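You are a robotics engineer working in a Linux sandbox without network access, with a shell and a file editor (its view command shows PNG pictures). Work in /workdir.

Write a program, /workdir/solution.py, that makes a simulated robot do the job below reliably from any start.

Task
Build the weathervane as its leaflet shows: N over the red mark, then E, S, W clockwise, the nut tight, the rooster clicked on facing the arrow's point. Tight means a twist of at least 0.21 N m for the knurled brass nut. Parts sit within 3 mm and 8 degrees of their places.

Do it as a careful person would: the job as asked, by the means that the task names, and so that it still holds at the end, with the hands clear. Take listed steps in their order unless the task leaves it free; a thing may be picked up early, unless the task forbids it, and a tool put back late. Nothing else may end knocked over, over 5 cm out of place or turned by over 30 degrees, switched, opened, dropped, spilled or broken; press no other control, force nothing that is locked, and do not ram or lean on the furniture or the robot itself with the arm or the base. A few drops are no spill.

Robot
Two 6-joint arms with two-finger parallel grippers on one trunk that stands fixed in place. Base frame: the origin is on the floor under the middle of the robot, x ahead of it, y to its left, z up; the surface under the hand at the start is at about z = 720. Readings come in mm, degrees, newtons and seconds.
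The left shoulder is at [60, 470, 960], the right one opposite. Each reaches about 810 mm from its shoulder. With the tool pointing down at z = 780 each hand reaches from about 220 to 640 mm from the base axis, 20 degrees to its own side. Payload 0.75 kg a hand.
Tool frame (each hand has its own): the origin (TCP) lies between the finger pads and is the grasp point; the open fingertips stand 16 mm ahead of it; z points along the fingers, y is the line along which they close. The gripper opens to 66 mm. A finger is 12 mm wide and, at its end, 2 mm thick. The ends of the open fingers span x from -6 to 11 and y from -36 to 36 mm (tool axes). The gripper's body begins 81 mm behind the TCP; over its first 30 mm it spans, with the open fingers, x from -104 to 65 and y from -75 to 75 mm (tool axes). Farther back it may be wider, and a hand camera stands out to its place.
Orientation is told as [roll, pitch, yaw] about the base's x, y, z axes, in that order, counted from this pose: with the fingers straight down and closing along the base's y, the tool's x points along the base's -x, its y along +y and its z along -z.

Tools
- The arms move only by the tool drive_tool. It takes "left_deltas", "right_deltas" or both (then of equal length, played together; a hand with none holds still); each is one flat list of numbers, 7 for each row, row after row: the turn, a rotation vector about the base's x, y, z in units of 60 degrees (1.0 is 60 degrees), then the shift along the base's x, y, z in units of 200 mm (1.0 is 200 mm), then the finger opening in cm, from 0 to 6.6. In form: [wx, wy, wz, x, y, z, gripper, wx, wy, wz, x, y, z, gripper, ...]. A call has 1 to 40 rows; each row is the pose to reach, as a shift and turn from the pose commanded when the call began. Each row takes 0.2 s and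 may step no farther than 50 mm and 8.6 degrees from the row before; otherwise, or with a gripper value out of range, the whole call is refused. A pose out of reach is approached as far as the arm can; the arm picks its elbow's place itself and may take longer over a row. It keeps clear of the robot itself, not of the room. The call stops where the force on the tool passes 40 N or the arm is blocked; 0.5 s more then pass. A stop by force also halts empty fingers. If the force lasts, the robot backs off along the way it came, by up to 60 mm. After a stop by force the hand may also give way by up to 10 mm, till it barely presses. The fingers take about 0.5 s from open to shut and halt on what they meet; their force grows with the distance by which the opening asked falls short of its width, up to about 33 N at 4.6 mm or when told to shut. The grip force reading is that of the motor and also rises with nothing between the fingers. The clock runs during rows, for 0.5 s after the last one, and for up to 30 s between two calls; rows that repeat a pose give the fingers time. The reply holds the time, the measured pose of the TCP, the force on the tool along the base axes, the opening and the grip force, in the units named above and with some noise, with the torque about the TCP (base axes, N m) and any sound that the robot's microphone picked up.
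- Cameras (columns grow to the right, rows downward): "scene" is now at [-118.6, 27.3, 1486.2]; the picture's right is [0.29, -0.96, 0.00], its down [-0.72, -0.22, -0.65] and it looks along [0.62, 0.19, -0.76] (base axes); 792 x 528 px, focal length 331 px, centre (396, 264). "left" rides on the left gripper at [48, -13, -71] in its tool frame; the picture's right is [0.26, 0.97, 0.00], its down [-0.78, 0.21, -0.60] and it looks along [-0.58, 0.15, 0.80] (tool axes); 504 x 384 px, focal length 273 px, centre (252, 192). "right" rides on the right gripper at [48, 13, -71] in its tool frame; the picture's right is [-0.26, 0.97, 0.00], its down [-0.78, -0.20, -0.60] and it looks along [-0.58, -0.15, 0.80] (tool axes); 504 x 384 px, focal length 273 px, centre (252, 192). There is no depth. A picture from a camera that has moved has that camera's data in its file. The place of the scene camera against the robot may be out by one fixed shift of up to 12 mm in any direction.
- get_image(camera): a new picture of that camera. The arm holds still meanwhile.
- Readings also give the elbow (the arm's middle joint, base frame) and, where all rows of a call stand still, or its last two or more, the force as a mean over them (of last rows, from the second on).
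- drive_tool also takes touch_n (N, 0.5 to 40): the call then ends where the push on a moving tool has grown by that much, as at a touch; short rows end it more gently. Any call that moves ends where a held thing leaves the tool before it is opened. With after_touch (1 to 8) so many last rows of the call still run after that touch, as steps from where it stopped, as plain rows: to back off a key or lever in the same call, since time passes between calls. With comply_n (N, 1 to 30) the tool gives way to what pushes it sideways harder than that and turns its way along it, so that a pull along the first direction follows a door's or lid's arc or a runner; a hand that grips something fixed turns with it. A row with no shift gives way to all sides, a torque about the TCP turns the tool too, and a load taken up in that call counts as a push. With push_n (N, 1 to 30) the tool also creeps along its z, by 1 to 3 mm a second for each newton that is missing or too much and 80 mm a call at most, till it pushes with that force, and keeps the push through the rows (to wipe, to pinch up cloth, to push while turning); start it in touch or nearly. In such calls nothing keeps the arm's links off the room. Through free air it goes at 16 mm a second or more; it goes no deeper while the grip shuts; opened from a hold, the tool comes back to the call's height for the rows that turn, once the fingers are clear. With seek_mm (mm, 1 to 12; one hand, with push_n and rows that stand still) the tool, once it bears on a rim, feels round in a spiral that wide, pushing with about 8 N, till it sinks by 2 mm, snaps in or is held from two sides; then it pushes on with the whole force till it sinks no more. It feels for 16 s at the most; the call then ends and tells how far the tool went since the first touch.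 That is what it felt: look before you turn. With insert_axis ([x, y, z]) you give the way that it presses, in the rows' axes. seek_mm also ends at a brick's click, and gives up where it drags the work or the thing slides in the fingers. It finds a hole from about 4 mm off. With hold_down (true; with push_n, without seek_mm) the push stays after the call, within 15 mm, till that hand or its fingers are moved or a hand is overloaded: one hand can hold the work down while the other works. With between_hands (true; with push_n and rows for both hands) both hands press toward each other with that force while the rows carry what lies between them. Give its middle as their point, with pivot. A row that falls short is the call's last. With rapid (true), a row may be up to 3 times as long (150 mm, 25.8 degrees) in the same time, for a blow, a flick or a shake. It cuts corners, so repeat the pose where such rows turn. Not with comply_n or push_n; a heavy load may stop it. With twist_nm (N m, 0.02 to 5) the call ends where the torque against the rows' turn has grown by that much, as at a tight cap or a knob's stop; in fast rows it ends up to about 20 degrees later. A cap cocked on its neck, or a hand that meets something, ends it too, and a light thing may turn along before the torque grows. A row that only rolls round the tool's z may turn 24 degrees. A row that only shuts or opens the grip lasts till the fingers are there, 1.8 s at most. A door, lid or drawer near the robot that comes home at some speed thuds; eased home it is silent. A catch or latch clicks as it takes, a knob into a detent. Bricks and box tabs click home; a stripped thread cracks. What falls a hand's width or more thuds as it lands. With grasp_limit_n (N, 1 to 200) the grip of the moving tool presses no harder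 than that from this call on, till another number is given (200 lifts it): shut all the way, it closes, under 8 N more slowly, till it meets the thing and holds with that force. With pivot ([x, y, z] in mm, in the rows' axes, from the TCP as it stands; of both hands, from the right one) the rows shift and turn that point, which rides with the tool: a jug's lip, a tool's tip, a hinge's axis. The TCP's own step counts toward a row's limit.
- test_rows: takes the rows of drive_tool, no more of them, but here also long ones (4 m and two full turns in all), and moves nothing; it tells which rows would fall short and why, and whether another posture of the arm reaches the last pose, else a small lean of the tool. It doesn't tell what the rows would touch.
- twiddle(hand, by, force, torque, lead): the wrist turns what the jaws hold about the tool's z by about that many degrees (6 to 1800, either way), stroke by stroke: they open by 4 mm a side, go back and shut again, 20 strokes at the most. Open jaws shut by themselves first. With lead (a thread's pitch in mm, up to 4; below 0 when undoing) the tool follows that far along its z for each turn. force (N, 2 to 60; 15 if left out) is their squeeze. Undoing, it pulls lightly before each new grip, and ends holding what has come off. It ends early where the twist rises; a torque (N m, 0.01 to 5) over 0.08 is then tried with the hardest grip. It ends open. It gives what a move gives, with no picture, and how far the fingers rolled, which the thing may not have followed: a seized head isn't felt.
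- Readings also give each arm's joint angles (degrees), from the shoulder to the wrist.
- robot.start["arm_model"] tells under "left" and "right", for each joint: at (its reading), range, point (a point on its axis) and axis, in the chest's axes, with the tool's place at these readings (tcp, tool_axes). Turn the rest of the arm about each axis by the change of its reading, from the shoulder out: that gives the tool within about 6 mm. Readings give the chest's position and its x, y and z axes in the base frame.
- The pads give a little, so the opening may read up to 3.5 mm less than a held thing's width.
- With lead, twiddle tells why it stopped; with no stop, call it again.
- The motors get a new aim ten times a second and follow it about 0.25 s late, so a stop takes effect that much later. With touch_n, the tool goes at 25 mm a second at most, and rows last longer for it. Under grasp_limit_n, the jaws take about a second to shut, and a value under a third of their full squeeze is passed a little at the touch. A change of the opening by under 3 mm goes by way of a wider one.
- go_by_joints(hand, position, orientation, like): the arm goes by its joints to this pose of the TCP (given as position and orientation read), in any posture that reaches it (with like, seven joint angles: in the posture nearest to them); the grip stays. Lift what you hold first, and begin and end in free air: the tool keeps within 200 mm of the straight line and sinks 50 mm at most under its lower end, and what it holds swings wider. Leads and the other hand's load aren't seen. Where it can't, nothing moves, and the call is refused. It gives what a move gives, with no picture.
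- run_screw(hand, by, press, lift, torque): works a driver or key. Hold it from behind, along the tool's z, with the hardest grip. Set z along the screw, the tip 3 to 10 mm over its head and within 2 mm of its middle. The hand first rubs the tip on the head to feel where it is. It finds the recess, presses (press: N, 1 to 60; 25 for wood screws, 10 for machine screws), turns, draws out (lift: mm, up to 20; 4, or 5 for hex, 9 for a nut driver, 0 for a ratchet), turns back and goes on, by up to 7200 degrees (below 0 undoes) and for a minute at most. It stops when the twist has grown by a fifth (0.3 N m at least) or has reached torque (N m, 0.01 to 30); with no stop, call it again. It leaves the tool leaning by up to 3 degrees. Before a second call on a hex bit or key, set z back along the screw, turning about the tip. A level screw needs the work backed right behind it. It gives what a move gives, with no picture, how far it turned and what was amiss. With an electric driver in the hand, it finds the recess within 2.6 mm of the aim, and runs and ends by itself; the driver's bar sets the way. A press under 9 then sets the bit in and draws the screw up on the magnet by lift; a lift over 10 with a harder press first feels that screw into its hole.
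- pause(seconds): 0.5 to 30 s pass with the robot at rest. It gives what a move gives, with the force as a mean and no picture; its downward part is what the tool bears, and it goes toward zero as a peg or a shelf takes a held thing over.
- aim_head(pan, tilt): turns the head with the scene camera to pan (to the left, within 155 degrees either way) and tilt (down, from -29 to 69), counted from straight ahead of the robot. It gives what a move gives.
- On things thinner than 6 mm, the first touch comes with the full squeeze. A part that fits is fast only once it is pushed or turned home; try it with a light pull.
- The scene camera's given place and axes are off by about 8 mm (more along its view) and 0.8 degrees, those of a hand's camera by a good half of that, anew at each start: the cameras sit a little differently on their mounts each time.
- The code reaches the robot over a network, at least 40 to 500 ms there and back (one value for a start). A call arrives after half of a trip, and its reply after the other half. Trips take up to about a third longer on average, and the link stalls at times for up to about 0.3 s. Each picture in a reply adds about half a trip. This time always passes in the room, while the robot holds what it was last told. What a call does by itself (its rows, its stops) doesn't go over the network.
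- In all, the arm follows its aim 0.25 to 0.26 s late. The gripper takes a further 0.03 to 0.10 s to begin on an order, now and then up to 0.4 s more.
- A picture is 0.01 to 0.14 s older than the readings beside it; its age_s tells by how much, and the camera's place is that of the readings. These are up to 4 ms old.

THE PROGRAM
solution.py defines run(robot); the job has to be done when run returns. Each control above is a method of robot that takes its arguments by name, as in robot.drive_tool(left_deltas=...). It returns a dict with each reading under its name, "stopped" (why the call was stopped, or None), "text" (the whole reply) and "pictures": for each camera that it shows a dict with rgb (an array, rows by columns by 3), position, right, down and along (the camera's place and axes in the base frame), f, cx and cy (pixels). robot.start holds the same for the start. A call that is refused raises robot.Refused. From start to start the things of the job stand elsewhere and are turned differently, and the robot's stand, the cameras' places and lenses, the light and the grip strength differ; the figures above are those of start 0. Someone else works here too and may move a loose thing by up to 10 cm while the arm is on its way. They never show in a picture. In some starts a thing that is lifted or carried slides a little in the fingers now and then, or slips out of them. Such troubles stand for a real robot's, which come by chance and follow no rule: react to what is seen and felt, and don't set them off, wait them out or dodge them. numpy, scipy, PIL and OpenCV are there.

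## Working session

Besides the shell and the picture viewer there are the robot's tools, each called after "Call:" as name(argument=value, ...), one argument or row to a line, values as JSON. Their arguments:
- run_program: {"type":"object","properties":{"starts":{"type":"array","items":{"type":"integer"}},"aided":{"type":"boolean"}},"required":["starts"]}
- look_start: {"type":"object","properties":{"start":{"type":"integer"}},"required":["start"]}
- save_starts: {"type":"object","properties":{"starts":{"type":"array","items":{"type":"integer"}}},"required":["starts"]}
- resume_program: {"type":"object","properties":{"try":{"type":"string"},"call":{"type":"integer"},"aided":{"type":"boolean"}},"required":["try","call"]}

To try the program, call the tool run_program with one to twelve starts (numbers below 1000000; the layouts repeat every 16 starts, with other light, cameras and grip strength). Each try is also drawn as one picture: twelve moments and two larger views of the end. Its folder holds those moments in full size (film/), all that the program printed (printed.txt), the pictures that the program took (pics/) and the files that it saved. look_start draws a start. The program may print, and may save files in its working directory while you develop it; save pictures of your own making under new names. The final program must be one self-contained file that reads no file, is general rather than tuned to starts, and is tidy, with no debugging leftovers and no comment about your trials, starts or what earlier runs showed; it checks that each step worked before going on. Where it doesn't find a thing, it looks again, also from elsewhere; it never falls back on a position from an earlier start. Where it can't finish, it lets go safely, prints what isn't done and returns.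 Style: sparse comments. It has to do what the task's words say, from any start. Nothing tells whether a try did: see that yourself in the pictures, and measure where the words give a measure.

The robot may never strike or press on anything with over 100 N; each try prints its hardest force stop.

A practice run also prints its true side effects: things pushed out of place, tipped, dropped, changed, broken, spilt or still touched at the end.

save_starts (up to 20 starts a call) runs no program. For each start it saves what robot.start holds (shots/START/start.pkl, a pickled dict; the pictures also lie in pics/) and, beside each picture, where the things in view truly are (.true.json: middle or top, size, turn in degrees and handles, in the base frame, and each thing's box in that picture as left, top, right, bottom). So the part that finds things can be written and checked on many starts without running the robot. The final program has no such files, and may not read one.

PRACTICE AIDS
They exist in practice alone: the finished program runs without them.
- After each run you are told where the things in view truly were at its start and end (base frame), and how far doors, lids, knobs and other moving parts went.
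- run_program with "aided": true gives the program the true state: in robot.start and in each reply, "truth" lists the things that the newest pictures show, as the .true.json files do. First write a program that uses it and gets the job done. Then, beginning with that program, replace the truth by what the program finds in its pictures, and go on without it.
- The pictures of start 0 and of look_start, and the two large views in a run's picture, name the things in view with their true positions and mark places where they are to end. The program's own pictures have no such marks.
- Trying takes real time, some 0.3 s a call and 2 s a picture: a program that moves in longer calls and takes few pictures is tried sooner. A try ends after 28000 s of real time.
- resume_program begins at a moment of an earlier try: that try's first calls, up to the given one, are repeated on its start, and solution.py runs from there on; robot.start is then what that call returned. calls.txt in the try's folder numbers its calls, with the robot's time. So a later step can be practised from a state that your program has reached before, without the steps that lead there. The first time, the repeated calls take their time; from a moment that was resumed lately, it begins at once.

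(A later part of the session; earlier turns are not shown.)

```bash
cd /workdir/dev; cat p8_find.py
```

```text
# ---------------------------------------------------------------- finding the parts

SEARCH = ("cross", "cupola", "roof", "rooster", "arrow", "large ball", "small ball", "nut")
REVERSIBLE = ("cupola", "large ball", "small ball")
DISTANT = ((2, 5), (2, 3), (1, 2), (1, 1.5))
CLOSE_UPS = ((-35, 60), (35, 55), (0, 80), (-10, 45), (60, 70), (-60, 70))
TOUR = (((0, 70), 40, 40, 240), ((-180, 100), 0, 70, 290), ((-170, -90), -40, 80, 290), ((0, 70), -50, 65, 230), ((140, 30), 0, 50, 330))
DIRECTIONS = np.array([apply(rz(137.508 * k) @ ry(math.degrees(math.acos(1 - (k + 0.5) / 150))), UP) for k in range(300)], np.float32)
RIM = np.concatenate([np.linspace(a, b, 8)[1:-1] for a, b in zip(rect(2, 2, 0), np.roll(rect(2, 2, 0), 1, 0))])
PAINT = {SHAPES["board"]: (RIM * (279, 149, 0), RIM * (261, 131, 0) + (0, 0, BOARD_TOP), 0.05),
         UNMARKED: (RIM * (85, 85, 0), RIM * (45, 45, 0) + (0, 0, 20), 0.03)}


@cache
def sketches(shape):
    """For each direction of sight, evenly spread points and tangents of the edges that show."""
    rows = []
    for direction in DIRECTIONS:
        i, contour = shape.outline(shape.middle + (250 + 2 * shape.radius) * direction)
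        length = np.cumsum(np.linalg.norm(np.cross(shape.along[i], direction), axis=1) * np.where(contour, 1, 0.6))
        i = i[np.searchsorted(length, (np.arange(120) + 0.5) / 120 * length[-1])]
        rows.append([shape.points[i], shape.along[i]])
    return np.array(rows, np.float32)


def rate(shape, poses, shots, reach, every=1):
    """How well the shape's edges agree with all the shots, for many poses at once."""
    sketch, total, seen = sketches(shape)[:, :, ::every], np.zeros(len(poses)), np.full(len(poses), 0.45)
    for shot in shots:
        view, local = shot.view, (inv(shot.camera) @ poses).astype(np.float32)
        middles = local[:, :3, :3] @ shape.middle.astype(np.float32) + local[:, :3, 3]
        k = np.flatnonzero((middles[:, 2] > 60) & view.holds(view.project(middles), -0.7 * shape.radius))
        turns = local[k, :3, :3]
        lines = sketch[((middles[k, None] @ turns)[:, 0] @ DIRECTIONS.T).argmin(1)]
        (x, y, z), (dx, dy, dz) = (turns[:, None] @ lines.swapaxes(2, 3)).transpose(1, 2, 0, 3)
        depth = np.maximum(z + local[k, 2, 3:], 1)
        x, y = (x + local[k, 0, 3:]) / depth, (y + local[k, 1, 3:]) / depth
        bins = (np.arctan2(dx - x * dz, y * dz - dy) * (BINS / np.pi) + (BINS + 0.5)).astype(np.int32) % BINS
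        u, v = (np.clip(c * view.f + float(middle + 0.5), 0, size - 1).astype(np.int32)
                for c, middle, size in zip((x, y), view.centre, view.size.tolist()))
        pixels = v * view.size[0] + u
        free, weight = shot.free.take(pixels), np.minimum(shot.range / middles[k, 2], 1.2) ** 2
        total[k] += weight * (view.response(reach).take(bins * shot.free.size + pixels) * free).mean(1) / 120
        seen[k] += weight * free.mean(1)
    return total / seen + paint(shape, poses, shots)


def leaders(poses, values, count, distance, angle):
    """The indices of the best poses that differ from each other."""
    values, picks = values.copy(), []
    for _ in range(count):
        picks.append(values.argmax())
        best = poses[picks[-1]]
        near = np.linalg.norm(poses[:, :3, 3] - best[:3, 3], axis=1) < distance
        values[near & ((poses[:, :3, :3] * best[:3, :3]).sum((1, 2)) >= 1 + 2 * math.cos(angle * DEG) - 1e-6)] = -9
    return picks


def climb(shape, poses, shots, stages, tilts=0):
    """Moves each pose about at random to where it agrees best; stages are (reach, mm). Tilts may vary where told."""
    rng = np.random.default_rng(0)
    freedom = np.ones((len(poses), 1, 6))
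    freedom[:, 0, 2:5] = np.reshape(tilts, (-1, 1))
    freedom[..., 3:] *= 1.5 / shape.radius
    for reach, size in stages:
        steps = rng.normal(size=(80, 6)) * np.linspace(0, 1.3 * size, 80)[:, None] * freedom
        cloud = np.repeat(poses[:, None], 80, 1)
        cloud[..., :3, :3] = Rotation.from_rotvec(steps[..., 3:].reshape(-1, 3)).as_matrix().reshape(-1, 80, 3, 3) @ cloud[..., :3, :3]
        cloud[..., :3, 3] += steps[..., :3] + (poses[:, None, :3, :3] - cloud[..., :3, :3]) @ shape.middle
        values = rate(shape, cloud.reshape(-1, 4, 4), shots, reach, 2 if reach > 2 else 1).reshape(len(poses), -1)
        poses = cloud[np.arange(len(poses)), values.argmax(1)]
    return poses, values.max(1)


def sweep(shape, spots, rests, shots, reach, count=24):
    """The best few of all the poses that have one of the attitudes on one of the spots."""
    found = []
    for rest in rests:
        poses = np.repeat(rest[None], len(spots), 0)
        poses[:, :3, 3] += spots
        poses = poses[np.argsort(-rate(shape, poses, shots, reach, 9))[:100 + len(poses) // 10]]
        values = rate(shape, poses, shots, reach, 2)
        found += [(poses[k], values[k]) for k in leaders(poses, values, max(4, count // len(rests)), 14, 180)]
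    poses, values = map(np.array, zip(*found))
    return poses[leaders(poses, values, count, 14, 20)]


def grid(xs, ys, step, z):
    return np.array([(x, y, z) for x in np.arange(*xs, step) for y in np.arange(*ys, step)], float)


def redness(shot, poses, points):
    """How much redder than green the shot is at the points of each pose; NaN where it can't tell."""
    local = inv(shot.camera) @ poses
    pixels = shot.view.project(points @ local[:, :3, :3].swapaxes(1, 2) + local[:, None, :3, 3])
    u, v = np.moveaxis(np.clip(pixels.round(), 0, shot.view.size - 1).astype(int), -1, 0)
    red, green, _ = np.moveaxis(shot.view.rgb[v, u] + 10.0, -1, 0)
    return np.where(shot.free[v, u], (red - green) / (red + green), np.nan)


def paint(shape, poses, shots):
    """How well the colours agree: a grey board on a reddish table, a green base on the board."""
    if shape not in PAINT:
        return 0
    redder, greener, most = PAINT[shape]
    steps = [np.nan_to_num(redness(shot, poses, redder) - redness(shot, poses, greener)) for shot in shots]
    return 0.4 * np.clip(np.array(steps) / most, -1, 1).mean((0, 2))


class Shot:
    """A picture (of a hand, or else of the head) with the arms' postures at the time."""

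    def __init__(self, rig, arm=None):
        self.arm, self.range = arm, 280.0 if arm else 1000.0
        self.view = rig.snap(arm) if arm else View(rig.robot.get_image(camera="scene")["pictures"]["scene"])
        self.postures = [(other.q, other.opening) for other in rig.arms]
        self.settle(rig)

    def settle(self, rig, parts=True):
        """Notes where the camera was by all that is known now, and which pixels show nothing known."""
        self.camera = self.arm.camera.pose() if self.arm else self.view.told
        self.covers = rig.covers(self.camera)
        self.free = np.zeros(self.view.size[::-1], np.uint8)
        self.free[3:-3, 3:-3] = 1
        self.hide(TRUNK_PLATE.solids, np.eye(4))
        for shape, pose in (solid for arm in rig.arms for solid in arm.solids()):
            self.hide(shape.solids, pose)
        self.open = cv2.erode(self.free, np.ones((21, 21), np.uint8))
        for part in rig.known() * parts:
            self.hide(part.shape.solids[part.name == "board":], part.pose())

    def shows(self, points):
        """Which of the points lie near enough and clear of the hands."""
        local = apply(inv(self.camera), points)
        u, v = np.clip(self.view.project(local).round(), 0, self.view.size - 1).astype(int).T
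        return (local[:, 2] > 60) & (np.linalg.norm(local, axis=1) < 480) & (self.open[v, u] > 0)

    def hide(self, solids, pose):
        for solid in solids:
            corners = apply(inv(self.camera) @ pose, solid.reshape(-1, 3))
            ahead, behind = corners[corners[:, 2] > 10], corners[corners[:, 2] <= 10]
            cuts = [a + (b - a) * (a[2] - 10) / (a[2] - b[2]) for a in ahead for b in behind]
            if len(ahead):
                hull = cv2.convexHull(self.view.project(np.array([*ahead, *cuts])).round().astype(np.int32))
                cv2.fillConvexPoly(self.free, hull, 0)
                cv2.polylines(self.free, [hull], True, 0, 4)


class Finder:
    def __init__(self, rig):
        self.rig, self.parts, self.shots = rig, rig.parts, []
        self.board, self.base = rig.parts["board"], rig.parts["base"]
        self.head, self.closer = None, cycle(CLOSE_UPS)

    def stand_on_board(self, part):
        local = inv(self.board.pose()) @ part.pose()
        self.rig.belief.expect(self.board, part, shift(*local[:2, 3], BOARD_TOP) @ rz(heading(local)), spread(50, 0.2, 0.1, 50))

    def visit(self, arm, target, bearing, dip, distance):
        """Takes a picture of a point from a direction that is counted from the arm's own."""
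        x, y, _ = target - arm.origin[:3, 3]
        wanted = apply(rz(math.degrees(math.atan2(y, x)) + bearing * arm.sign) @ ry(dip), (1, 0, 0))
        with suppress(Trouble):
            self.rig.park(self.rig.other(arm))
        if self.rig.face(arm, target[None], (distance, distance + 50, distance + 100), lambda sights: 12 * (1 - sights @ wanted), but=[self.base]):
            self.shots.append(Shot(self.rig, arm))

    def nearer_arm(self, point):
        return min(self.rig.arms, key=lambda arm: np.linalg.norm(point - arm.origin[:3, 3]))

    def inspect(self, point, distance=210):
        for _ in range(2):
            self.visit(self.nearer_arm(point), point, *next(self.closer), distance)

    def tour(self):
        for arm in self.rig.arms:
            for (x, y), *direction in TOUR:
                self.visit(arm, apply(self.board.pose(), (x * arm.sign, y, 30)), *direction)

    def fill_gaps(self):
        """Looks at the places that fewer than two shots show."""
        spots = self.spots(step=30, margin=-25) + (0, 0, 10)
        spots = spots[spots[:, 0] > TRUNK_PLATE.high[0] + 50]
        near = np.linalg.norm(spots[:, None] - spots, axis=2) < 100
        tries = np.zeros(len(spots))
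        for _ in range(5):
            seen = np.sum([shot.shows(spots) for shot in self.shots], 0)
            gaps = near @ (np.maximum(2 - seen, 0) * (tries < 2))
            if gaps.max() > 7:
                spot = spots[gaps.argmax()]
                self.visit(self.nearer_arm(spot), spot, *next(self.closer), 290)
                tries += near[gaps.argmax()]

    def replay(self, shots):
        """Yields the shots, each time with the arms set as they stood then."""
        now = [(arm.q, arm.opening) for arm in self.rig.arms]
        for shot in [*shots, None]:
            for arm, (q, opening) in zip(self.rig.arms, shot.postures if shot else now):
                arm.joints.read(q)
                arm.tool.fade(0.0, FLEX)
                arm.tool.local, arm.opening = np.eye(4), opening
            if shot:
                yield shot

    def refresh(self):
        for shot in self.replay(self.shots):
            shot.settle(self.rig)

    def refine(self, part, least=SURE):
        for shot in self.replay(self.shots):
            self.rig.fit(shot.arm.camera, shot.view, part, least, 0.3)

    def overview(self, spots):
        """The head's picture, and the poses in it that look most like the base with its stack."""
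        for arm in self.rig.arms:
            self.rig.park(arm)
        shot = Shot(self.rig)
        shot.settle(self.rig, False)
        return shot, sweep(assembly(self.rig.stack()), spots, [rz(yaw) for yaw in range(0, 90, 7)], [shot], 2)

    def spot_base(self):
        for pan, tilt in ((0, 52), (25, 55), (-20, 55), (10, 62)):
            shot, poses = self.overview(grid((250, 700), (-300, 400), 7, TABLE + BOARD_TOP))
            poses, values = climb(UNMARKED, poses, [shot], DISTANT)
            if values.max() > 0.5:
                return shot, poses[values.argmax()]
            self.rig.call("aim_head", pan=pan, tilt=tilt)
        raise Trouble("the base is nowhere to be seen")

    def find_board(self, shots, middle, reach, yaws):
        """Finds the board, which lies under the base with its long side toward the robot."""
        base = self.base.pose()
        spots = grid((-reach, reach), (-reach, reach), min(9, reach / 8), base[2, 3] - BOARD_TOP) + (*middle[:2], 0)
        poses = sweep(self.board.shape, spots, [rz(yaw) for yaw in yaws], shots, 4, 40)
        poses, values = climb(self.board.shape, poses, shots, ((4, 5), (4, 3), (2, 2), (2, 1)))
        self.board.set(self.base, inv(base) @ poses[values.argmax()], spread(3, 0.3, 0.2, 0.8))
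        self.board.attach(None)

    def surest_first(self, shots, fit):
        """Takes in the best fits first, as they guide the others; returns the shots that gave one."""
        left = list(shots)
        for least, share in ((0.7, 0.7), (0.66, 0.6), (0.62, 0.5), (0.56, 0.3)):
            for shot in self.replay(left):
                found = fit(shot.arm.camera, shot.view, least=least, share=share)
                if found and found.score > least:
                    left.remove(shot)
        return [shot for shot in shots if shot not in left]

    def calibrate(self, shots):
        """Learns the errors of arms and cameras from the fingers and the base."""
        for shot in self.replay(shots):
            self.rig.fit_fingers(shot.arm, shot.view)
        return self.surest_first(shots, partial(self.rig.fit, part=self.base, shape=UNMARKED))

    def relocate(self):
        """Fits the base and the board anew in the shots, as either may have slid."""
        self.base.loosen(spread(4, 0, 0, 5))
        self.board.loosen(spread(5, 0, 0, 1.2))
        self.surest_first(self.shots, self.rig.fit_vane)
        self.refine(self.base, 0.5)
        for shot in self.replay(self.shots):
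            self.rig.fit(shot.arm.camera, shot.view, self.board, 0.5, doubt=spread(12, 0, 0, 3))
        if not self.rig.stack():
            self.find_mark()
        self.refresh()

    def glance(self):
        """Looks from both hands where the base and the board now are."""
        self.shots = []
        for arm in self.rig.arms:
            self.visit(arm, apply(self.base.pose(), (0, 0, 20)), 0, 60, 330)
        self.relocate()
        self.shots = []

    def find_mark(self):
        """Turns the base's model by quarters so that its mark lies where the shots show red."""
        self.base.known = False
        self.refresh()
        poses = np.array([self.base.pose() @ rz(turn) for turn in QUARTERS])
        red = np.array([redness(shot, poses, rect(14, 5, 20, 0, -39)).mean(1) for shot in self.shots])
        red = np.nansum(red - red.mean(1, keepdims=True), 0)
        self.base.set(self.board, inv(self.board.pose()) @ poses[red.argmax()], spread(1, 0.2, 0.1, 0.5))
        self.base.attach(None)

    def overhang(self, points):
        """How far points lie outside the board's edge."""
        return (np.abs(apply(inv(self.board.pose()), points)[..., :2]) - (270, 140)).max(-1)

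    def spots(self, step=6, margin=0, ramp=18):
        """Points on the board, on the base's slab and on the table around them."""
        spots = apply(self.board.pose(), grid((-330 - margin, 345 + margin), (-190 - margin, 280 + margin), step, 0))
        spots[:, 2] += np.interp(self.overhang(spots), (0, ramp), (BOARD_TOP, 0))
        spots[:, 2] += 20 * (np.abs(apply(inv(self.base.pose()), spots)[:, :2]).max(1) < 57)
        return spots

    def judge(self, part, pose, shots=None):
        """The share of the part's edges that the shots show if it stands about so, and their length."""
        found = length = 0.0
        for shot in shots or self.shots:
            covers = [cover for cover in shot.covers if cover[0] is not part.shape]
            fit = measure(shot.view, part.shape, inv(shot.camera) @ pose, spread(0.8, 0.8, 1, 1.5), covers)
            if fit:
                found, length = found + fit.score * fit.trace.length, length + fit.trace.length
        return found / (length + 120), length

    def perches(self, name):
        """Poses in which a part stands in a holder, or on its seat or on the way down to it."""
        poses = list(holder_poses(self.board.pose())) * (name in LETTERS)
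        if name in ORDER and all(self.parts[other].built for other in needs(name)):
            turns = range(0, 360, 6) if name in ("arrow", "rooster") else (0,) if SYMMETRY.get(name) is ROUND else range(0, 360, 15)
            goal = seat(name, self.rig.scene())
            poses += [raised(goal, height) @ rz(turn) for height in np.arange(0, gates(name)[0] + 2, 3) for turn in turns]
        return np.array(poses)

    def sharpen(self, part, poses, tilts):
        """The poses, each moved to where it agrees best, with their scores; none may lie within another part."""
        poses, _ = climb(part.shape, poses, self.shots, ((2, 3), (2, 2), (2, 1.4), (2, 1), (1, 0.7)), tilts)
        others = [self.parts[name] for name in ORDER if self.parts[name].known and not self.parts[name].built]

        def taken(pose):
            return any(other.shape.contains(apply(inv(other.pose()) @ pose, part.shape.middles), 2).mean() > 0.3 for other in others)

        return [(0.0 if taken(pose) else self.judge(part, pose)[0], pose) for pose in poses]

    def candidates(self, part, spots, tumbled):
        """The likeliest poses of a part that stands, or else has tumbled, on one of the spots."""
        shape, shots, perches = part.shape, self.shots, self.perches(part.name)
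        round_ = SYMMETRY.get(part.name) is ROUND
        rests = attitudes(part.name, TUMBLES[part.name] if tumbled else (0,), min(30 if round_ else 15, 700 / shape.radius))
        poses = sweep(shape, spots, rests, shots, 4, 20) if tumbled or part.name not in LETTERS else np.zeros((0, 4, 4))
        tilts = tumbled | part.lost | (np.abs(self.overhang(poses[:, :3, 3])) < shape.radius)
        if len(perches) and not tumbled:
            poses = np.r_[poses, perches[leaders(perches, rate(shape, perches, shots, 2, 2), 4, 5, 20)]]
            tilts = np.r_[tilts, [0.4] * 4]
        poses, values = climb(shape, poses, shots, ((4, 4), (4, 3), (2, 3), (2, 2)), tilts)
        picks = leaders(poses, values, 7, 8, 40 if round_ else 15)
        return self.sharpen(part, poses[picks], np.maximum(tilts[picks], 0.15))

    def levelled(self, part, pose):
        """If the part rests about flat on the board or the table: its exact pose there and its doubt, else None."""
        middle, local = apply(pose, part.shape.middle), inv(self.board.pose()) @ pose
        over = self.overhang(middle)
        for tilt in (0, 90, -90) if part.name in LETTERS else (0,):
            flat = rz(heading(local @ rx(-tilt))) @ rx(tilt)
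            flat[:2, 3] = (apply(local, part.shape.middle) - apply(flat, part.shape.middle))[:2]
            flat[2, 3] = BOARD_TOP * (over < 0) - apply(flat, part.shape.corners)[:, 2].min()
            distance, angle = apart(flat @ frame(part.shape.middle), local @ frame(part.shape.middle))
            if angle < 6 + 3 * bool(tilt) and distance < 4 and not -4 < over < part.shape.radius:
                return flat, adjoint(rx(-tilt)) @ spread(2, 0.4, 0.4, 3) @ adjoint(rx(-tilt)).T
        return None

    def accept(self, part, pose):
        """Takes a find for true; what lies on the board slides with it."""
        if part.name in REVERSIBLE and pose[2, 2] < 0:
            pose = pose @ shift(0, 0, part.shape.high[2]) @ rx(180)
        flat = self.levelled(part, pose)
        part.set(*(self.board, *flat) if flat else (None, pose, spread(2, 2, 3, 3)))
        part.attach(self.board if self.overhang(pose[:3, 3]) < 0 and pose[2, 3] < TABLE + 60 else None)
        self.refine(part)
        self.refresh()

    def find(self, part, rounds):
        """Searches the shots for a part, a lost one first near its last place, and takes close-ups of doubtful finds."""
        last, found, inspected = part.pose(), [], []

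        def merit(find):
            score, pose = find
            distance, angle = apart(pose, last) if part.lost else (0, 0)
            return score - 0.04 * (lean(pose) > 30) - 0.06 * (distance > 300) + 0.04 * (part.lost and distance < 15 and angle < 30)

        if part.lost and last[2, 3] > TABLE + 100 and np.linalg.norm((last - self.base.pose())[:2, 3]) < 90:
            inspected.append(apply(last, part.shape.middle))
            self.inspect(inspected[0])
        for k in range(rounds):
            if k == 1 and part.lost:
                self.fill_gaps()
            found = self.sharpen(part, np.array([pose for _, pose in found[:5]]), 0.6) if found else []
            for tumbled in (False, True):
                if max(map(merit, found), default=0) < (0.55 if k else CLEAR):
                    spots = self.spots(ramp=4 if tumbled else 18)
                    near = np.linalg.norm(spots[:, :2] - last[:2, 3], axis=1) < 150
                    found += self.candidates(part, spots[near] if part.lost and k < 3 and near.any() else spots, tumbled)
            found.sort(key=merit, reverse=True)
            middles = [apply(pose, part.shape.middle) for _, pose in found]
            fresh = [middle for middle in middles if all(np.linalg.norm(middle - other) > 30 for other in inspected)]
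            score, pose = found[0]
            looked = not fresh or fresh[0] is not middles[0]
            plain = part.name not in LETTERS and self.levelled(part, pose)
            if max(score, merit(found[0])) > (0.52 if looked else CLEAR if plain else 0.68) and merit(found[0]) > 0.47:
                return self.accept(part, pose)
            if k < rounds - 1:
                inspected.append(fresh[0] if fresh and k % 3 != 2 else middles[0])
                self.inspect(inspected[-1])

    def find_all(self, parts):
        """The plain finds come first, so that they can't be taken for the doubtful ones."""
        for rounds, part in product((1, 7)[len(parts) == 1:], parts):
            if not part.known:
                self.find(part, rounds)

    def read_letters(self, shots):
        """Assigns letters to the holders as the shots show them; they are likelier to face the robot."""
        letters, poses = [self.parts[name] for name in LETTERS], holder_poses(np.eye(4))
        for letter in letters:
            letter.known = False
        self.refresh()
        scores = np.array([[self.judge(letter, self.board.pose() @ pose, shots)[0] for pose in poses] for letter in letters])
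        scores = scores.reshape(4, 4, 2) + (0.02, 0)
        for i, k in zip(*linear_sum_assignment(-scores.max(2))):
            if scores[i, k].max() > 0.36:
                letters[i].set(self.board, poses[2 * k + scores[i, k].argmax()], spread(0.8, 0.3, 1.5, 2))
        self.refresh()

    def find_letters(self):
        """Reads the letters in the holders from the front."""
        middle, count = apply(self.board.pose(), (*np.mean(HOLDERS, 0), 42)), len(self.shots)
        arm = self.nearer_arm(middle)
        x, y, _ = middle - arm.origin[:3, 3]
        front = wrap(heading(self.board.pose()) + 90 - math.degrees(math.atan2(y, x))) * arm.sign
        for aside, turn in ((-35, 15), (35, -15), (0, 0)):
            self.visit(arm, middle + aside * self.board.pose()[:3, 0], front + turn, 40, 180)
        self.read_letters(self.shots[count:] or self.shots)
        for name in LETTERS:
            if self.parts[name].known:
                self.refine(self.parts[name])

    def missing(self):
        return [self.parts[name] for name in (*SEARCH, *LETTERS) if not self.parts[name].known]

    def find_block(self):
        """A block behind the board, if it is there, has to be kept clear of."""
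        spots = self.spots()
        score, pose = max(self.candidates(self.parts["block"], spots[self.overhang(spots) > 30], False), key=lambda found: found[0])
        if score > 0.54:
            self.accept(self.parts["block"], pose)

    def survey(self):
        """Finds everything for the first time, and calibrates the arms on the way."""
        rig = self.rig
        for arm in rig.arms:
            arm.anchor()
            arm.swing([arm.home])
        overview, first = self.spot_base()
        self.base.set(None, first, spread(12, 0.3, 0.2, 3))
        overview.settle(rig)
        self.find_board([overview], first[:3, 3], 220, np.arange(-165, -14, 2.5))
        rig.searching = True
        for arm in rig.arms:
            self.visit(arm, apply(first, (0, 0, 20)), 0, 55, 300)
        shots, self.board.known = self.calibrate(self.shots), False
        self.refresh()
        overview.camera = self.base.pose() @ inv(first) @ overview.camera
        self.find_board([overview, *shots], self.base.pose()[:3, 3], 220, np.arange(-165, -14, 2.5))
        self.tour()
        self.calibrate([shot for shot in self.shots if shot not in shots])
        board, self.board.known, self.base.known = self.board.pose(), False, False
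        self.refresh()
        self.find_board(self.shots, board[:3, 3], 40, heading(board) + np.arange(-3, 3.1, 1))
        self.find_mark()
        self.refine(self.board)
        self.refine(self.base)
        self.head = self.base.pose() @ inv(first @ rz(90 * round(wrap(heading(self.base.pose()) - heading(first)) / 90)))
        self.refresh()
        self.fill_gaps()
        self.find_block()
        self.read_letters(self.shots)
        self.find_all([self.parts[name] for name in SEARCH])
        rig.searching = bool(self.missing())
        self.find_letters()
        self.shots = []

    def follow_base(self):
        """Checks by the head's picture whether the base has been moved."""
        before = self.base.pose()
        (x, y, z), reach = (inv(self.head) @ before)[:3, 3], 120 if self.rig.stack() else 210
        shot, poses = self.overview(grid((x - reach, x + reach + 1), (y - reach, y + reach + 1), 6, z))
        poses, values = climb(assembly(self.rig.stack()), np.r_[poses, [inv(self.head) @ before]], [shot], DISTANT)
        best = self.head @ poses[values.argmax()]
        if values.max() > values[-1] + 0.1:
            turn = wrap(heading(best) - heading(before), 90)
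            self.base.put(None, frame((*best[:2, 3], before[2, 3]), before[:3, :3]) @ rz(turn), spread(7, 0.3, 0.2, 3))

    def absent(self, part, least):
        """Whether the shots show the part's place well enough, and too few of its edges there."""
        score, length = self.judge(part, part.pose())
        return length > 60 and score < least * length / (length + 120)

    def take_stock(self):
        """Looks over everything anew; parts that aren't where they were are searched for."""
        self.rig.searching, self.shots = True, []
        self.follow_base()
        self.tour()
        self.relocate()
        for part in [self.parts[name] for name in ORDER]:
            if part.known and not (part.built and part.name in STACK) and self.absent(part, 0.36 if part.built else 0.44):
                part.lose()
        self.refresh()
        self.find_all(self.missing())
        for part in self.missing():
            raise Trouble("the %s is nowhere to be seen" % part.name)
        self.rig.searching, self.shots = False, []
```

```bash
cd /workdir/dev; cat p7_plan.py
```

```text
# ---------------------------------------------------------------- choosing grips and places

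PAD = np.array([2.5, 0.0, 9.0])
FLIP, ACROSS, QUARTERS, ROUND = (0, 180), (90, 270), (0, 90, 180, 270), tuple(range(0, 360, 15))
HOLDS = {
    # where the pads go (x, z), the part's width there, its turns against the hand, a cost
    "base": [(0, 47, 7.8, QUARTERS, 0), (0, 65, 7.8, QUARTERS, 1.5)],
    "cupola": [(0, 34, 56, QUARTERS, 0)],
    "roof": [(0, 30, 22, QUARTERS, 0)],
    "large ball": [(0, 16, 36, ROUND, 0), (0, 18.5, 36, ROUND, 4)],
    "cross": [(0, 15, 24, QUARTERS, 0)],
    "small ball": [(0, 12, 27, ROUND, 0), (0, 14.5, 27, ROUND, 4)],
    "nut": [(0, 11, 27.5, ROUND, 0), (0, 15, 27.5, ROUND, 4)],
    "N": [(0, 37, 5, FLIP, 0), (0, 41, 27, ACROSS, 3)],
    "E": [(0, 37, 5, FLIP, 0), (0, 47, 24.4, ACROSS, 3)],
    "S": [(0, 37, 5, FLIP, 0), (0, 43, 26, ACROSS, 4)],
    "W": [(0, 37, 5, FLIP, 0), (0, 49, 37.4, ACROSS, 3)],
    "arrow": [(0, 13, 18, (0, 15, -15, 30, -30, 180, 165, 195, 150, 210), 0), (0, 32.5, 5.5, ROUND, 4)]
             + [(x, 19, 5, FLIP, 2 + abs(x) / 25) for x in (-50, -25, 25, 50, 72)],
    "rooster": [(0, 48, 6.5, FLIP, 0), (0, 58, 6.5, FLIP, 1.5)],
}
# for parts that lie flat: the height and width at which the fingertips take them, and half their thickness
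FLAT_HOLDS = {"arrow": (8, 17.7, 8.85), "rooster": (11, 15.7, 7.85)} | dict.fromkeys(LETTERS, (15.5, 27.8, 2.35))
TUMBLES = {"cupola": (90,), "roof": (129, 180), "large ball": (50, 90), "small ball": (50, 90), "cross": (180,),
           "nut": (50, 90, 180)} | dict.fromkeys(FLAT_HOLDS, (90, -90))
SYMMETRY = {name: HOLDS[name][0][3] for name in ("cupola", "roof", "large ball", "cross", "small ball", "nut", "W")} | {"block": FLIP}
STACK = {"cupola": 20, "roof": 72, "large ball": 106, "cross": 134, "small ball": 150, "nut": 170}
NUT_LOOSE, ARROW_SEAT, ROOSTER_SEAT, PIN, TAB = 176.0, 188.0, 23.0, 11.0, 12.0
SLOTS = {name: rz(turn) @ shift(SLOT_RADIUS, 0, 16 - TAB) @ rz(facing)
         for name, turn, facing in zip(LETTERS, (-90, 180, 90, 0), (180, 180, 0, 0))}
ORDER = [*STACK, *LETTERS, "arrow", "rooster"]
BULK = {"base": [(57, 57, 0, 20), (4, 4, 0, 205)], "cupola": [(28, 28, 20, 72)], "roof": [(36, 36, 72, 85), (18, 18, 85, 106)],
        "large ball": [(17, 17, 106, 134)], "cross": [(77, 7, 134, 150)], "W": [(83, 3, 150, 188)]}
RELAY, TURNING = 6.0, 0.45


def alike(name, pose):
    """The poses in which the part looks the same as in this one."""
    return pose @ np.array([rz(turn) for turn in SYMMETRY.get(name, (0,))])


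def needs(name):
    """The parts that have to be on before this one."""
    return list(STACK) if name in LETTERS else ORDER[:ORDER.index(name)]


def place(name):
    """Where the leaflet shows a part, seen from the base."""
    if name in LETTERS:
        return raised(SLOTS[name], STACK["cross"])
    return shift(0, 0, STACK.get(name, ARROW_SEAT + ROOSTER_SEAT * (name == "rooster")))


@cache
def assembly(names):
    """The base with these parts in their places, as one shape."""
    solids = [apply(place(name), solid) for name in names for solid in SHAPES[name].solids]
    return Shape(UNMARKED.solids + solids, step=2.0) if names else UNMARKED


def attitudes(name, tilts, step):
    """Poses in which the part rests on the plane z = 0, tipped over by each of the tilts and turned in steps."""
    shape, turns, poses = SHAPES[name], SYMMETRY.get(name), []
    for tilt in tilts:
        middle, corners = apply(rx(tilt), shape.middle), apply(rx(tilt), shape.corners)
        rest = shift(*-middle[:2] * bool(tilt), -corners[:, 2].min()) @ rx(tilt)
        poses += [rz(yaw) @ rest for yaw in np.arange(0, turns[1] if turns and tilt % 180 == 0 else 360, step)]
    return poses


def seat(name, scene):
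    """Where a part has to go, given how the part that carries it stands."""
    if name in LETTERS:
        return scene["cross"] @ rz(90 * round(wrap(heading(scene["base"]) - heading(scene["cross"])) / 90)) @ SLOTS[name]
    return raised(scene["arrow"], ROOSTER_SEAT) if name == "rooster" else scene["base"] @ place(name)


def gates(name):
    """The heights over its place at which a part meets something that it has to slip onto or into."""
    if name in LETTERS or name == "rooster":
        return [PIN if name == "rooster" else TAB]
    height = place(name)[2, 3]
    return [top - height for top in (ROD_TOP, LEDGE) if top > height]


def without(scene, name):
    return {other: pose for other, pose in scene.items() if other != name}


def foreseen(scene, site, name):
    """The scene with the base on the site and everything mounted that comes before this part."""
    return {**scene, "base": site, **{done: site @ place(done) for done in ORDER[:ORDER.index(name)]}}


def over_nut(base, height, turn=0.0):
    """The tool's pose that holds the nut from above with its bottom at this height."""
    return base @ raised(rz(turn), height + 11 + PAD[2]) @ ry(180)


class Plan:
    """One way to take a part and bring it to a goal; grip is the tool's pose in the part's frame."""

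    def __init__(self, arm, grip, width, goal):
        self.arm, self.grip, self.width, self.goal = arm, grip, width, goal
        self.opening = min(OPEN, width + 13)


@cache
def grips_for(name):
    """All the tool poses in which the part can be held, with their widths and costs."""
    rows = []
    for x, z, width, turns, cost in HOLDS[name]:
        fingers = np.concatenate([FINGER_SKIN[s] + (0, s * (width / 2 + 0.8), 0) for s in (-1, 1)])
        for turn, tilt in product(turns, range(-80, 81, 5)):
            inset, drop = (12, 0) if name == "cupola" else (9, 1.5) if name == "cross" and abs(tilt) >= 25 else (0, 0)
            grip = shift(x, 0, z - drop) @ rz(turn) @ shift(-inset * np.sign(tilt), 0, 0) @ pointing(0, tilt) @ shift(*-PAD)
            if SHAPES[name].gap(apply(grip, fingers), 1) > 0:
                rows.append((grip, width, cost + (tilt / 40) ** 2 + 0.3 * (tilt < 0)))
    for turn, tilt in product(ACROSS if name in FLAT_HOLDS else (), [*range(-135, -44, 5), *range(45, 136, 5)]):
        z, width, half = FLAT_HOLDS[name]
        grip = shift(0, 0, z) @ rz(turn) @ pointing(0, tilt) @ shift(*-PAD)
        side = np.sign(grip[1, 2])
        beyond = (side * apply(grip, FINGERS[1].corners)[:, 1]).max() - half + 1.3
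        rows.append((shift(0, -side * max(beyond, 0), 0) @ grip, width, 9 + ((90 - abs(tilt)) / 30) ** 2))
    return [np.array(column) for column in zip(*rows)]


def awkward(arm, tools, rise=30):
    lowest = (tools[..., 2, :3] @ HOUSING.solids[0][1].T).min(-1) + tools[..., 2, 3]
    return np.where(lowest > TABLE, strain(arm.solve([tools, backed(tools, 45), raised(tools, rise)])).max(0), np.inf)


class Planner:
    """Searches arms, grips and goals for the least awkward way that is in reach and clear."""

    def __init__(self, rig, name, scene, rise=30):
        self.arms, self.name, self.start, self.rise, self.memo = rig.arms, name, scene[name], rise, {}
        self.rooms = {arm: Room(rig, arm, without(scene, name), others=()) for arm in rig.arms}
        self.grips, self.widths, self.costs = grips_for(name)
        self.tried = rig.parts[name].tried

    def repeats(self, arm):
        """For each grip, a cost for being like those that the arm has already tried on the part where it now is."""
        tools = self.start @ self.grips
        return sum(6 * np.exp(-((tools - tool)[:, :3] ** 2).sum(1) @ (2.5, 2.5, 2.5, 0.001)) for by, tool in self.tried if by is arm)

    def tight(self, arm, tools, opening, part_pose=None):
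        """A cost for how closely the hand passes things along a line of tool poses."""
        path = arm.line(tools, 16)
        if path is None:
            return np.inf
        gap, room, count = 14, self.rooms[arm], 2 * len(FINGER_SKIN[1])
        for q in path:
            points = arm.skin(arm.frames(q), opening)
            gap = min(gap, room.gap(points[count:], gap + 2) - 2)
            gap = min(gap, 4 * room.gap(points[:count], 4)) if gap >= 3 else gap
            if part_pose is not None and gap >= 3:
                points, shape = apply(inv(part_pose), points), SHAPES[self.name]
                gap = min(gap, shape.gap(points[count:], gap), 8 * shape.gap(points[:count], 2))
            if gap < 3:
                return np.inf
        return ((14 - gap) / 6) ** 2 + 0.3 * strain(path).max()

    def end_cost(self, plan, taking):
        """A cost for coming to the part with open fingers and lifting it, or for lowering it and leaving."""
        pose, rise = (self.start, 30) if taking else (plan.goal, self.rise)
        arm, tool = plan.arm, pose @ plan.grip
        key = arm, plan.width, (tool[:3].round(2) + 0.0).tobytes()
        if key not in self.memo:
            cost = self.tight(arm, [tool, backed(tool, 45)], plan.opening, pose)
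            self.memo[key] = cost if cost == np.inf else cost + self.tight(arm, [tool, raised(tool, rise)], plan.width)
        return self.memo[key]

    def best(self, goals, most=30.0, extra=0.0):
        """The cheapest plan to any of the goals (poses of the part), or None."""
        costs = np.array([self.costs + self.repeats(arm) + awkward(arm, self.start @ self.grips)
                          + awkward(arm, goals[:, None] @ self.grips, self.rise) for arm in self.arms])
        costs += np.reshape(extra, (-1, 1))
        stage = np.zeros(costs.shape, int)
        while costs.min() < most:
            a, g, k = np.unravel_index(costs.argmin(), costs.shape)
            plan = Plan(self.arms[a], self.grips[k], self.widths[k], goals[g])
            if stage[a, g, k] == 2:
                plan.cost = costs[a, g, k]
                return plan
            entries = (a, g, k) if stage[a, g, k] else (a, slice(None), k)
            costs[entries] += self.end_cost(plan, not stage[a, g, k]) - 0.3
            stage[entries] += 1
        return None


def mounting(rig, name, scene, most=30.0):
    """The arrow may go on pointing any way, as it can be turned on its pin afterwards."""
    planner, goal = Planner(rig, name, scene, gates(name)[0] + 20), seat(name, scene)
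    if name == "arrow":
        return planner.best(np.array([goal @ rz(turn) for turn in ROUND]), most, 3.5 * np.sign(ROUND))
    return planner.best(alike(name, goal), most)


def adapted(rig, plan, rise, turns):
    """The goal after the least of the turns at which the hand can reach it with the grip that it really has, or None."""
    part = plan.arm.held
    planner = Planner(rig, part.name, rig.scene(), rise)
    goals = (plan.goal @ rz(turn) for turn in sorted(turns, key=lambda turn: abs(wrap(turn))))
    return next((goal for goal in goals if planner.end_cost(Plan(plan.arm, inv(part.local), plan.width, goal), False) < np.inf), None)


def crowding(name, points):
    """A cost for a hand's points, seen from the base, coming near what is mounted before this part."""
    before = ORDER[:ORDER.index(name)] + ["base"]
    x, y, z = np.abs(points[..., 0]), np.abs(points[..., 1]), points[..., 2]
    far, near = np.maximum(x, y), np.minimum(x, y)
    gap = np.min([np.maximum(np.maximum(far - a, near - b), np.maximum(low - z, z - high)).min(-1, initial=99)
                  for part in BULK if part in before for a, b, low, high in BULK[part]], 0)
    return np.where(gap < 4, np.inf, (np.maximum(16 - gap, 0) / 6) ** 2)


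def outlook(rig, name, scene, sites):
    """For each site of the base, roughly what it would cost to mount the part from where it lies."""
    planner = Planner(rig, name, {other: pose for other, pose in scene.items() if other not in ["base"] + ORDER[:ORDER.index(name)]})
    seats, backs, least = alike(name, place(name)), np.linalg.inv(sites), np.full(len(sites), np.inf)
    seats = seats[::len(seats) // 6 or 1]
    for arm in rig.arms:
        hand = np.concatenate([BODY_SKIN[arm.sign][::3], *(FINGER_SKIN[s][::8] + (0, 12 * s, 0) for s in (-1, 1))])
        hand = np.r_[hand, hand - (0, 0, 45)]
        costs = planner.costs + awkward(arm, planner.start @ planner.grips)
        picks = np.argsort(costs)[:(costs < (14 if name in LETTERS else RELAY)).sum()]
        for k in picks[::len(picks) // 20 or 1]:
            grip = planner.grips[k]
            cost = costs[k] + planner.end_cost(Plan(arm, grip, planner.widths[k], None), True)
            cost += crowding(name, apply(seats[0] @ grip, hand[:len(hand) // 2])) if name in LETTERS else 0
            if cost < np.inf:
                cost = cost + awkward(arm, sites[:, None] @ seats @ grip, gates(name)[0] + 20).min(1)
                better, points = cost < least, apply(planner.start @ grip, hand)
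                points = points[points[:, 2] < sites[0, 2, 3] + ROD_TOP + 15]
                cost = cost[better] + crowding(name, points @ backs[better, :3, :3].swapaxes(1, 2) + backs[better, None, :3, 3])
                least[better] = np.minimum(least[better], cost)
    return least


def board_spots(board, xs, ys):
    return apply(board, [(x, y, BOARD_TOP) for x in xs for y in ys])


def holder_points(board):
    return apply(board, np.concatenate([rect(28, 16, 21, x, y) for x, y in HOLDERS]))


def haul(start, goal):
    """The poses through which a part is shoved. The base turns by its rod only on the move, so it may go to and fro."""
    distance, angle = apart(start, goal)
    legs = 1 if distance < 12 or angle < TURNING * distance else 3 if angle < 3 * TURNING * distance else 5
    poses = np.array(blend(start, goal, 6 * legs))
    shares = 1 - np.abs(np.arange(1, len(poses) + 1) / 6 % 2 - 1)
    poses[:, :3, 3] = start[:3, 3] + shares[:, None] * (goal - start)[:3, 3]
    return poses


def can_haul(start, site):
    distance, angle = apart(start, site)
    return angle < 4 or (distance > 24 and angle < 5 * TURNING * distance)


def slab_gap(start, site, points):
    """How near the base's slab comes to the points while it slides to the site."""
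    backs = np.linalg.inv(haul(start, site))
    return np.abs(points @ backs[:, :2, :3].swapaxes(1, 2) + backs[:, None, :2, 3]).max(2).min() - 57


def in_the_way(scene, site, name):
    points, base = apply(scene[name], SHAPES[name].points[::6]), scene["base"]
    return site is not base and slab_gap(base, site, points) < min(15, slab_gap(base, base, points) - 1)


def nut_strain(rig, sites):
    return np.min([strain(arm.solve(over_nut(sites, NUT_LOOSE + 35, turn))) for arm in rig.arms for turn in QUARTERS], 0)


def rate_sites(rig, scene):
    """Poses that the base can be slid to, and roughly what the job would cost there."""
    base, board = scene["base"], scene["board"]
    loose = [name for name in ORDER if name in scene]
    spots = np.array([frame(p, base[:3, :3]) for p in [base[:3, 3], *board_spots(board, range(-180, 181, 20), range(-80, 81, 20))]])
    reach = nut_strain(rig, spots)
    sites, costs = [], []
    for k, turn in product(np.flatnonzero(reach < 1.5), range(-60, 61, 15)):
        site = spots[k] @ rz(turn) if k or turn else base
        edge = (np.abs(apply(inv(board) @ site, rect(114, 114, 0))[:, :2]) - (270, 140)).max()
        if site is base or (edge < 12 and can_haul(base, site) and slab_gap(base, site, holder_points(board)) > 15):
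            near = [name for name in loose if apart(scene[name], blend(base, site, 2)[0])[0] < 110 + SHAPES[name].radius + apart(base, site)[0] / 2]
            moved = [name for name in near if in_the_way(scene, site, name)]
            if len(moved) < 3:
                sites.append((site, moved))
                costs.append(6 * reach[k] + apart(base, site)[0] / 100 + abs(turn) / 90 + 2 * (site is not base))
    for name in set(loose) - {"arrow"} if sites else ():
        direct = np.minimum(outlook(rig, name, scene, np.array([site for site, _ in sites])), 30 if name in LETTERS else RELAY + 2)
        costs += np.where([name in moved for _, moved in sites], RELAY + 2, direct)
    return [site for site, _ in sites], np.array(costs)


def free_poses(name, scene, site, tilts=(0,)):
    """Poses on the board in which the part would rest clear of everything, with their costs."""
    shape, rests = SHAPES[name], attitudes(name, tilts, 15 if SYMMETRY.get(name) is QUARTERS and not any(tilts) else 30)
    others = [apply(pose, SHAPES[other].points[::5]) for other, pose in scene.items() if other not in (name, "board")]
    others += [holder_points(scene["board"])] + [apply(pose, SHAPES["base"].points[::12]) for pose in blend(scene["base"], site, 4)]
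    tree = cKDTree(np.concatenate(others)[:, :2])
    poses = np.array([frame(p) @ rest for p in board_spots(scene["board"], range(-225, 226, 25), range(-100, 101, 25)) for rest in rests])
    outline = shape.points[::len(shape.points) // 40]
    gaps = tree.query(outline @ poses[:, :2, :3].swapaxes(1, 2) + poses[:, None, :2, 3])[0].min(1)
    distances = np.linalg.norm(poses[:, :2, 3] - site[:2, 3], axis=1)
    fine = (gaps > 20) & (distances > 100)
    return poses[fine], (np.maximum(50 - gaps, 0) / 20)[fine] ** 2 + (np.maximum(180 - distances, 0) / 35)[fine] ** 2


def holder_poses(board):
    return np.array([board @ shift(x, y, BOARD_TOP) @ rz(turn) for x, y in HOLDERS for turn in FLIP])


def resting_places(name, scene, site, lying):
    """Where the part can be put upright (a letter: in a free holder), or also lying, with the costs."""
    tilts = [0] * (name not in LETTERS) + [tilt for tilt in TUMBLES[name] if lying and tilt not in (50, 180)]
    poses, costs = free_poses(name, scene, site, tilts) if tilts else (np.zeros((0, 4, 4)), np.zeros(0))
    holders = [pose for pose in holder_poses(scene["board"])
               if name in LETTERS and all(apart(pose, scene[other])[0] > 20 for other in scene if other != name)]
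    return np.r_[poses, np.reshape(holders, (-1, 4, 4))], np.r_[costs + 8 * (poses[:, 2, 2] < 0.9), np.zeros(len(holders))]


def putting_down(rig, arm, scene):
    """A plan that puts down what the hand holds, or None."""
    name, grip = arm.held.name, inv(arm.held.local)
    poses, costs = resting_places(name, scene, scene["base"], False)
    poses, planner = alike(name, poses[:, None]).reshape(-1, 4, 4), Planner(rig, name, scene)
    costs = np.repeat(costs, len(SYMMETRY.get(name, (0,)))) + awkward(arm, poses @ grip)
    plans = [Plan(arm, grip, arm.plan.width, poses[k]) for k in np.argsort(costs)[:200:1 + len(costs) // 500] if costs[k] < np.inf]
    return next((plan for plan in plans if planner.end_cost(plan, False) < np.inf), None)


def hindrance(rig, name, scene, site, poses):
    """For each pose of the part, a cost for standing where the hands pass with the parts that come before it."""
    lanes, outline = [np.zeros((1, 3))], SHAPES[name].points[::len(SHAPES[name].points) // 60]
    for other in needs(name):
        plan = other in scene and not rig.parts[other].built and mounting(rig, other, foreseen(without(scene, name), site, other), 16)
        for pose, back in product((scene[other], plan.goal), (0, 45)) if plan else ():
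            lanes.append(plan.arm.skin(plan.arm.frames(plan.arm.solve(backed(pose @ plan.grip, back))), plan.opening))
    gaps = cKDTree(np.concatenate(lanes)).query(outline @ poses[:, :3, :3].swapaxes(1, 2) + poses[:, None, :3, 3], distance_upper_bound=30)[0]
    return (np.maximum(30 - gaps.min(1), 0) / 7) ** 2


def staging(rig, name, scene, site):
    """A plan that sets the part down on a spot from which it can be mounted on the site, or None."""
    lying, planner = lean(scene[name]) > 25, Planner(rig, name, scene)
    poses, costs = resting_places(name, scene, site, lying)
    if not len(poses):
        return None
    grips, _, prices = (column[::7 if SYMMETRY.get(name) is ROUND else 2] for column in grips_for(name))
    first, second = [], []
    for arm in rig.arms:
        there = np.array([prices + awkward(arm, pose @ grips) for pose in poses])
        leaving = awkward(arm, alike(name, scene[name])[:, None] @ grips).min(0)
        arriving = awkward(arm, alike(name, site @ place(name))[:, None] @ grips, gates(name)[0] + 20).min(0)
        first.append((there + leaving).min(1))
        second.append((there + arriving).min(1))
    costs += np.min(first, 0) + 1.5 * np.min(second, 0) + hindrance(rig, name, scene, site, poses)
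    for _ in range(14):
        if costs.min() < np.inf:
            pose = poses[costs.argmin()]
            plan = planner.best(alike(name, pose), 16 + 20 * lying)
            if plan and mounting(rig, name, {**foreseen(scene, site, name), name: pose}, 30 if lying or name in LETTERS else RELAY):
                return plan
            similar = (poses[:, :3, :3] * pose[:3, :3]).sum((1, 2)) > 2.6
            costs += 4 * similar * (np.linalg.norm(poses[:, :2, 3] - pose[:2, 3], axis=1) < 40)
    return None


def shoving(rig, name, scene, goal):
    """A plan that slides or turns a part to the goal without lifting it, or None."""
    plan = Planner(rig, name, scene, 10).best(goal[None])
    poses = [scene[name], *haul(scene[name], goal)]
    return plan if plan and plan.arm.line([pose @ plan.grip for pose in poses], 16) is not None else None


def obstacle(rig, name, scene):
    """The name of a loose part that keeps the hands from mounting this one, or None."""
    others = [other for other in ORDER if other in scene and other != name and not rig.parts[other].built]
    others.sort(key=lambda other: min(apart(scene[other], scene[end])[0] for end in (name, "base")))
    for other in others[:5]:
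        rest = without(scene, other)
        if (mounting(rig, name, rest) or staging(rig, name, rest, scene["base"])) and staging(rig, other, scene, scene["base"]):
            return other
    return None


def easiest_letter(rig, names, scene):
    plans = [(mounting(rig, name, scene), name) for name in names]
    return min(plans, key=lambda option: option[0].cost if option[0] else np.inf)


def rehearse(rig, scene, site):
    """What building on the site would cost, and which parts would first have to be set elsewhere."""
    scene, relays = dict(scene), []
    cleared = {name: pose for name, pose in scene.items() if name not in ORDER or not in_the_way(scene, site, name)}
    if site is not scene["base"] and not shoving(rig, "base", cleared, site):
        return 2000, []
    cost, ahead, letters = 0.0, foreseen(scene, site, "N"), [name for name in LETTERS if name in scene]
    while letters:
        plan, name = easiest_letter(rig, letters, ahead)
        if plan is None and (len(letters) > 1 or not staging(rig, name, ahead, site)):
            return 1000 + 100 * len(letters), []
        cost += plan.cost + 3 * max(0, plan.cost - RELAY) if plan else 35
        ahead[name] = site @ place(name)
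        letters.remove(name)
    for name in sorted(set(ORDER) & set(scene) - set(LETTERS), key=lambda name: (name != "cross", ORDER.index(name))):
        blocking = in_the_way(scene, site, name)
        plan = None if blocking else mounting(rig, name, foreseen(scene, site, name), 16)
        relay = staging(rig, name, scene, site) if plan is None or plan.cost > RELAY + 3 or lean(scene[name]) > 25 else None
        if relay:
            scene[name] = relay.goal
            relays.append(name)
        cost += RELAY + 2 if relay else plan.cost if plan else 2000 if blocking else 100
    return cost, relays


def choose_site(rig, scene):
    """Where on the board to build, so that the arms can do every step, and which parts to move first."""
    (sites, costs), tried = rate_sites(rig, scene), []
    while len(tried) < min(len(sites), 14) and (len(tried) < 2 or min(tried)[0] > 45 + 3 * len(tried)):
        k = costs.argmin()
        cost, relays = rehearse(rig, scene, sites[k])
        tried.append((cost + 2 * (sites[k] is not scene["base"]) + 8 * nut_strain(rig, sites[k]), k, relays))
        costs += [8 * math.exp(-(d / 35) ** 2 - (a / 25) ** 2) for d, a in (apart(sites[k], site) for site in sites)]
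    cost, k, relays = min(tried, default=(np.inf, None, []))
    return (sites[k], relays) if cost < 2000 else (scene["base"], [])
```

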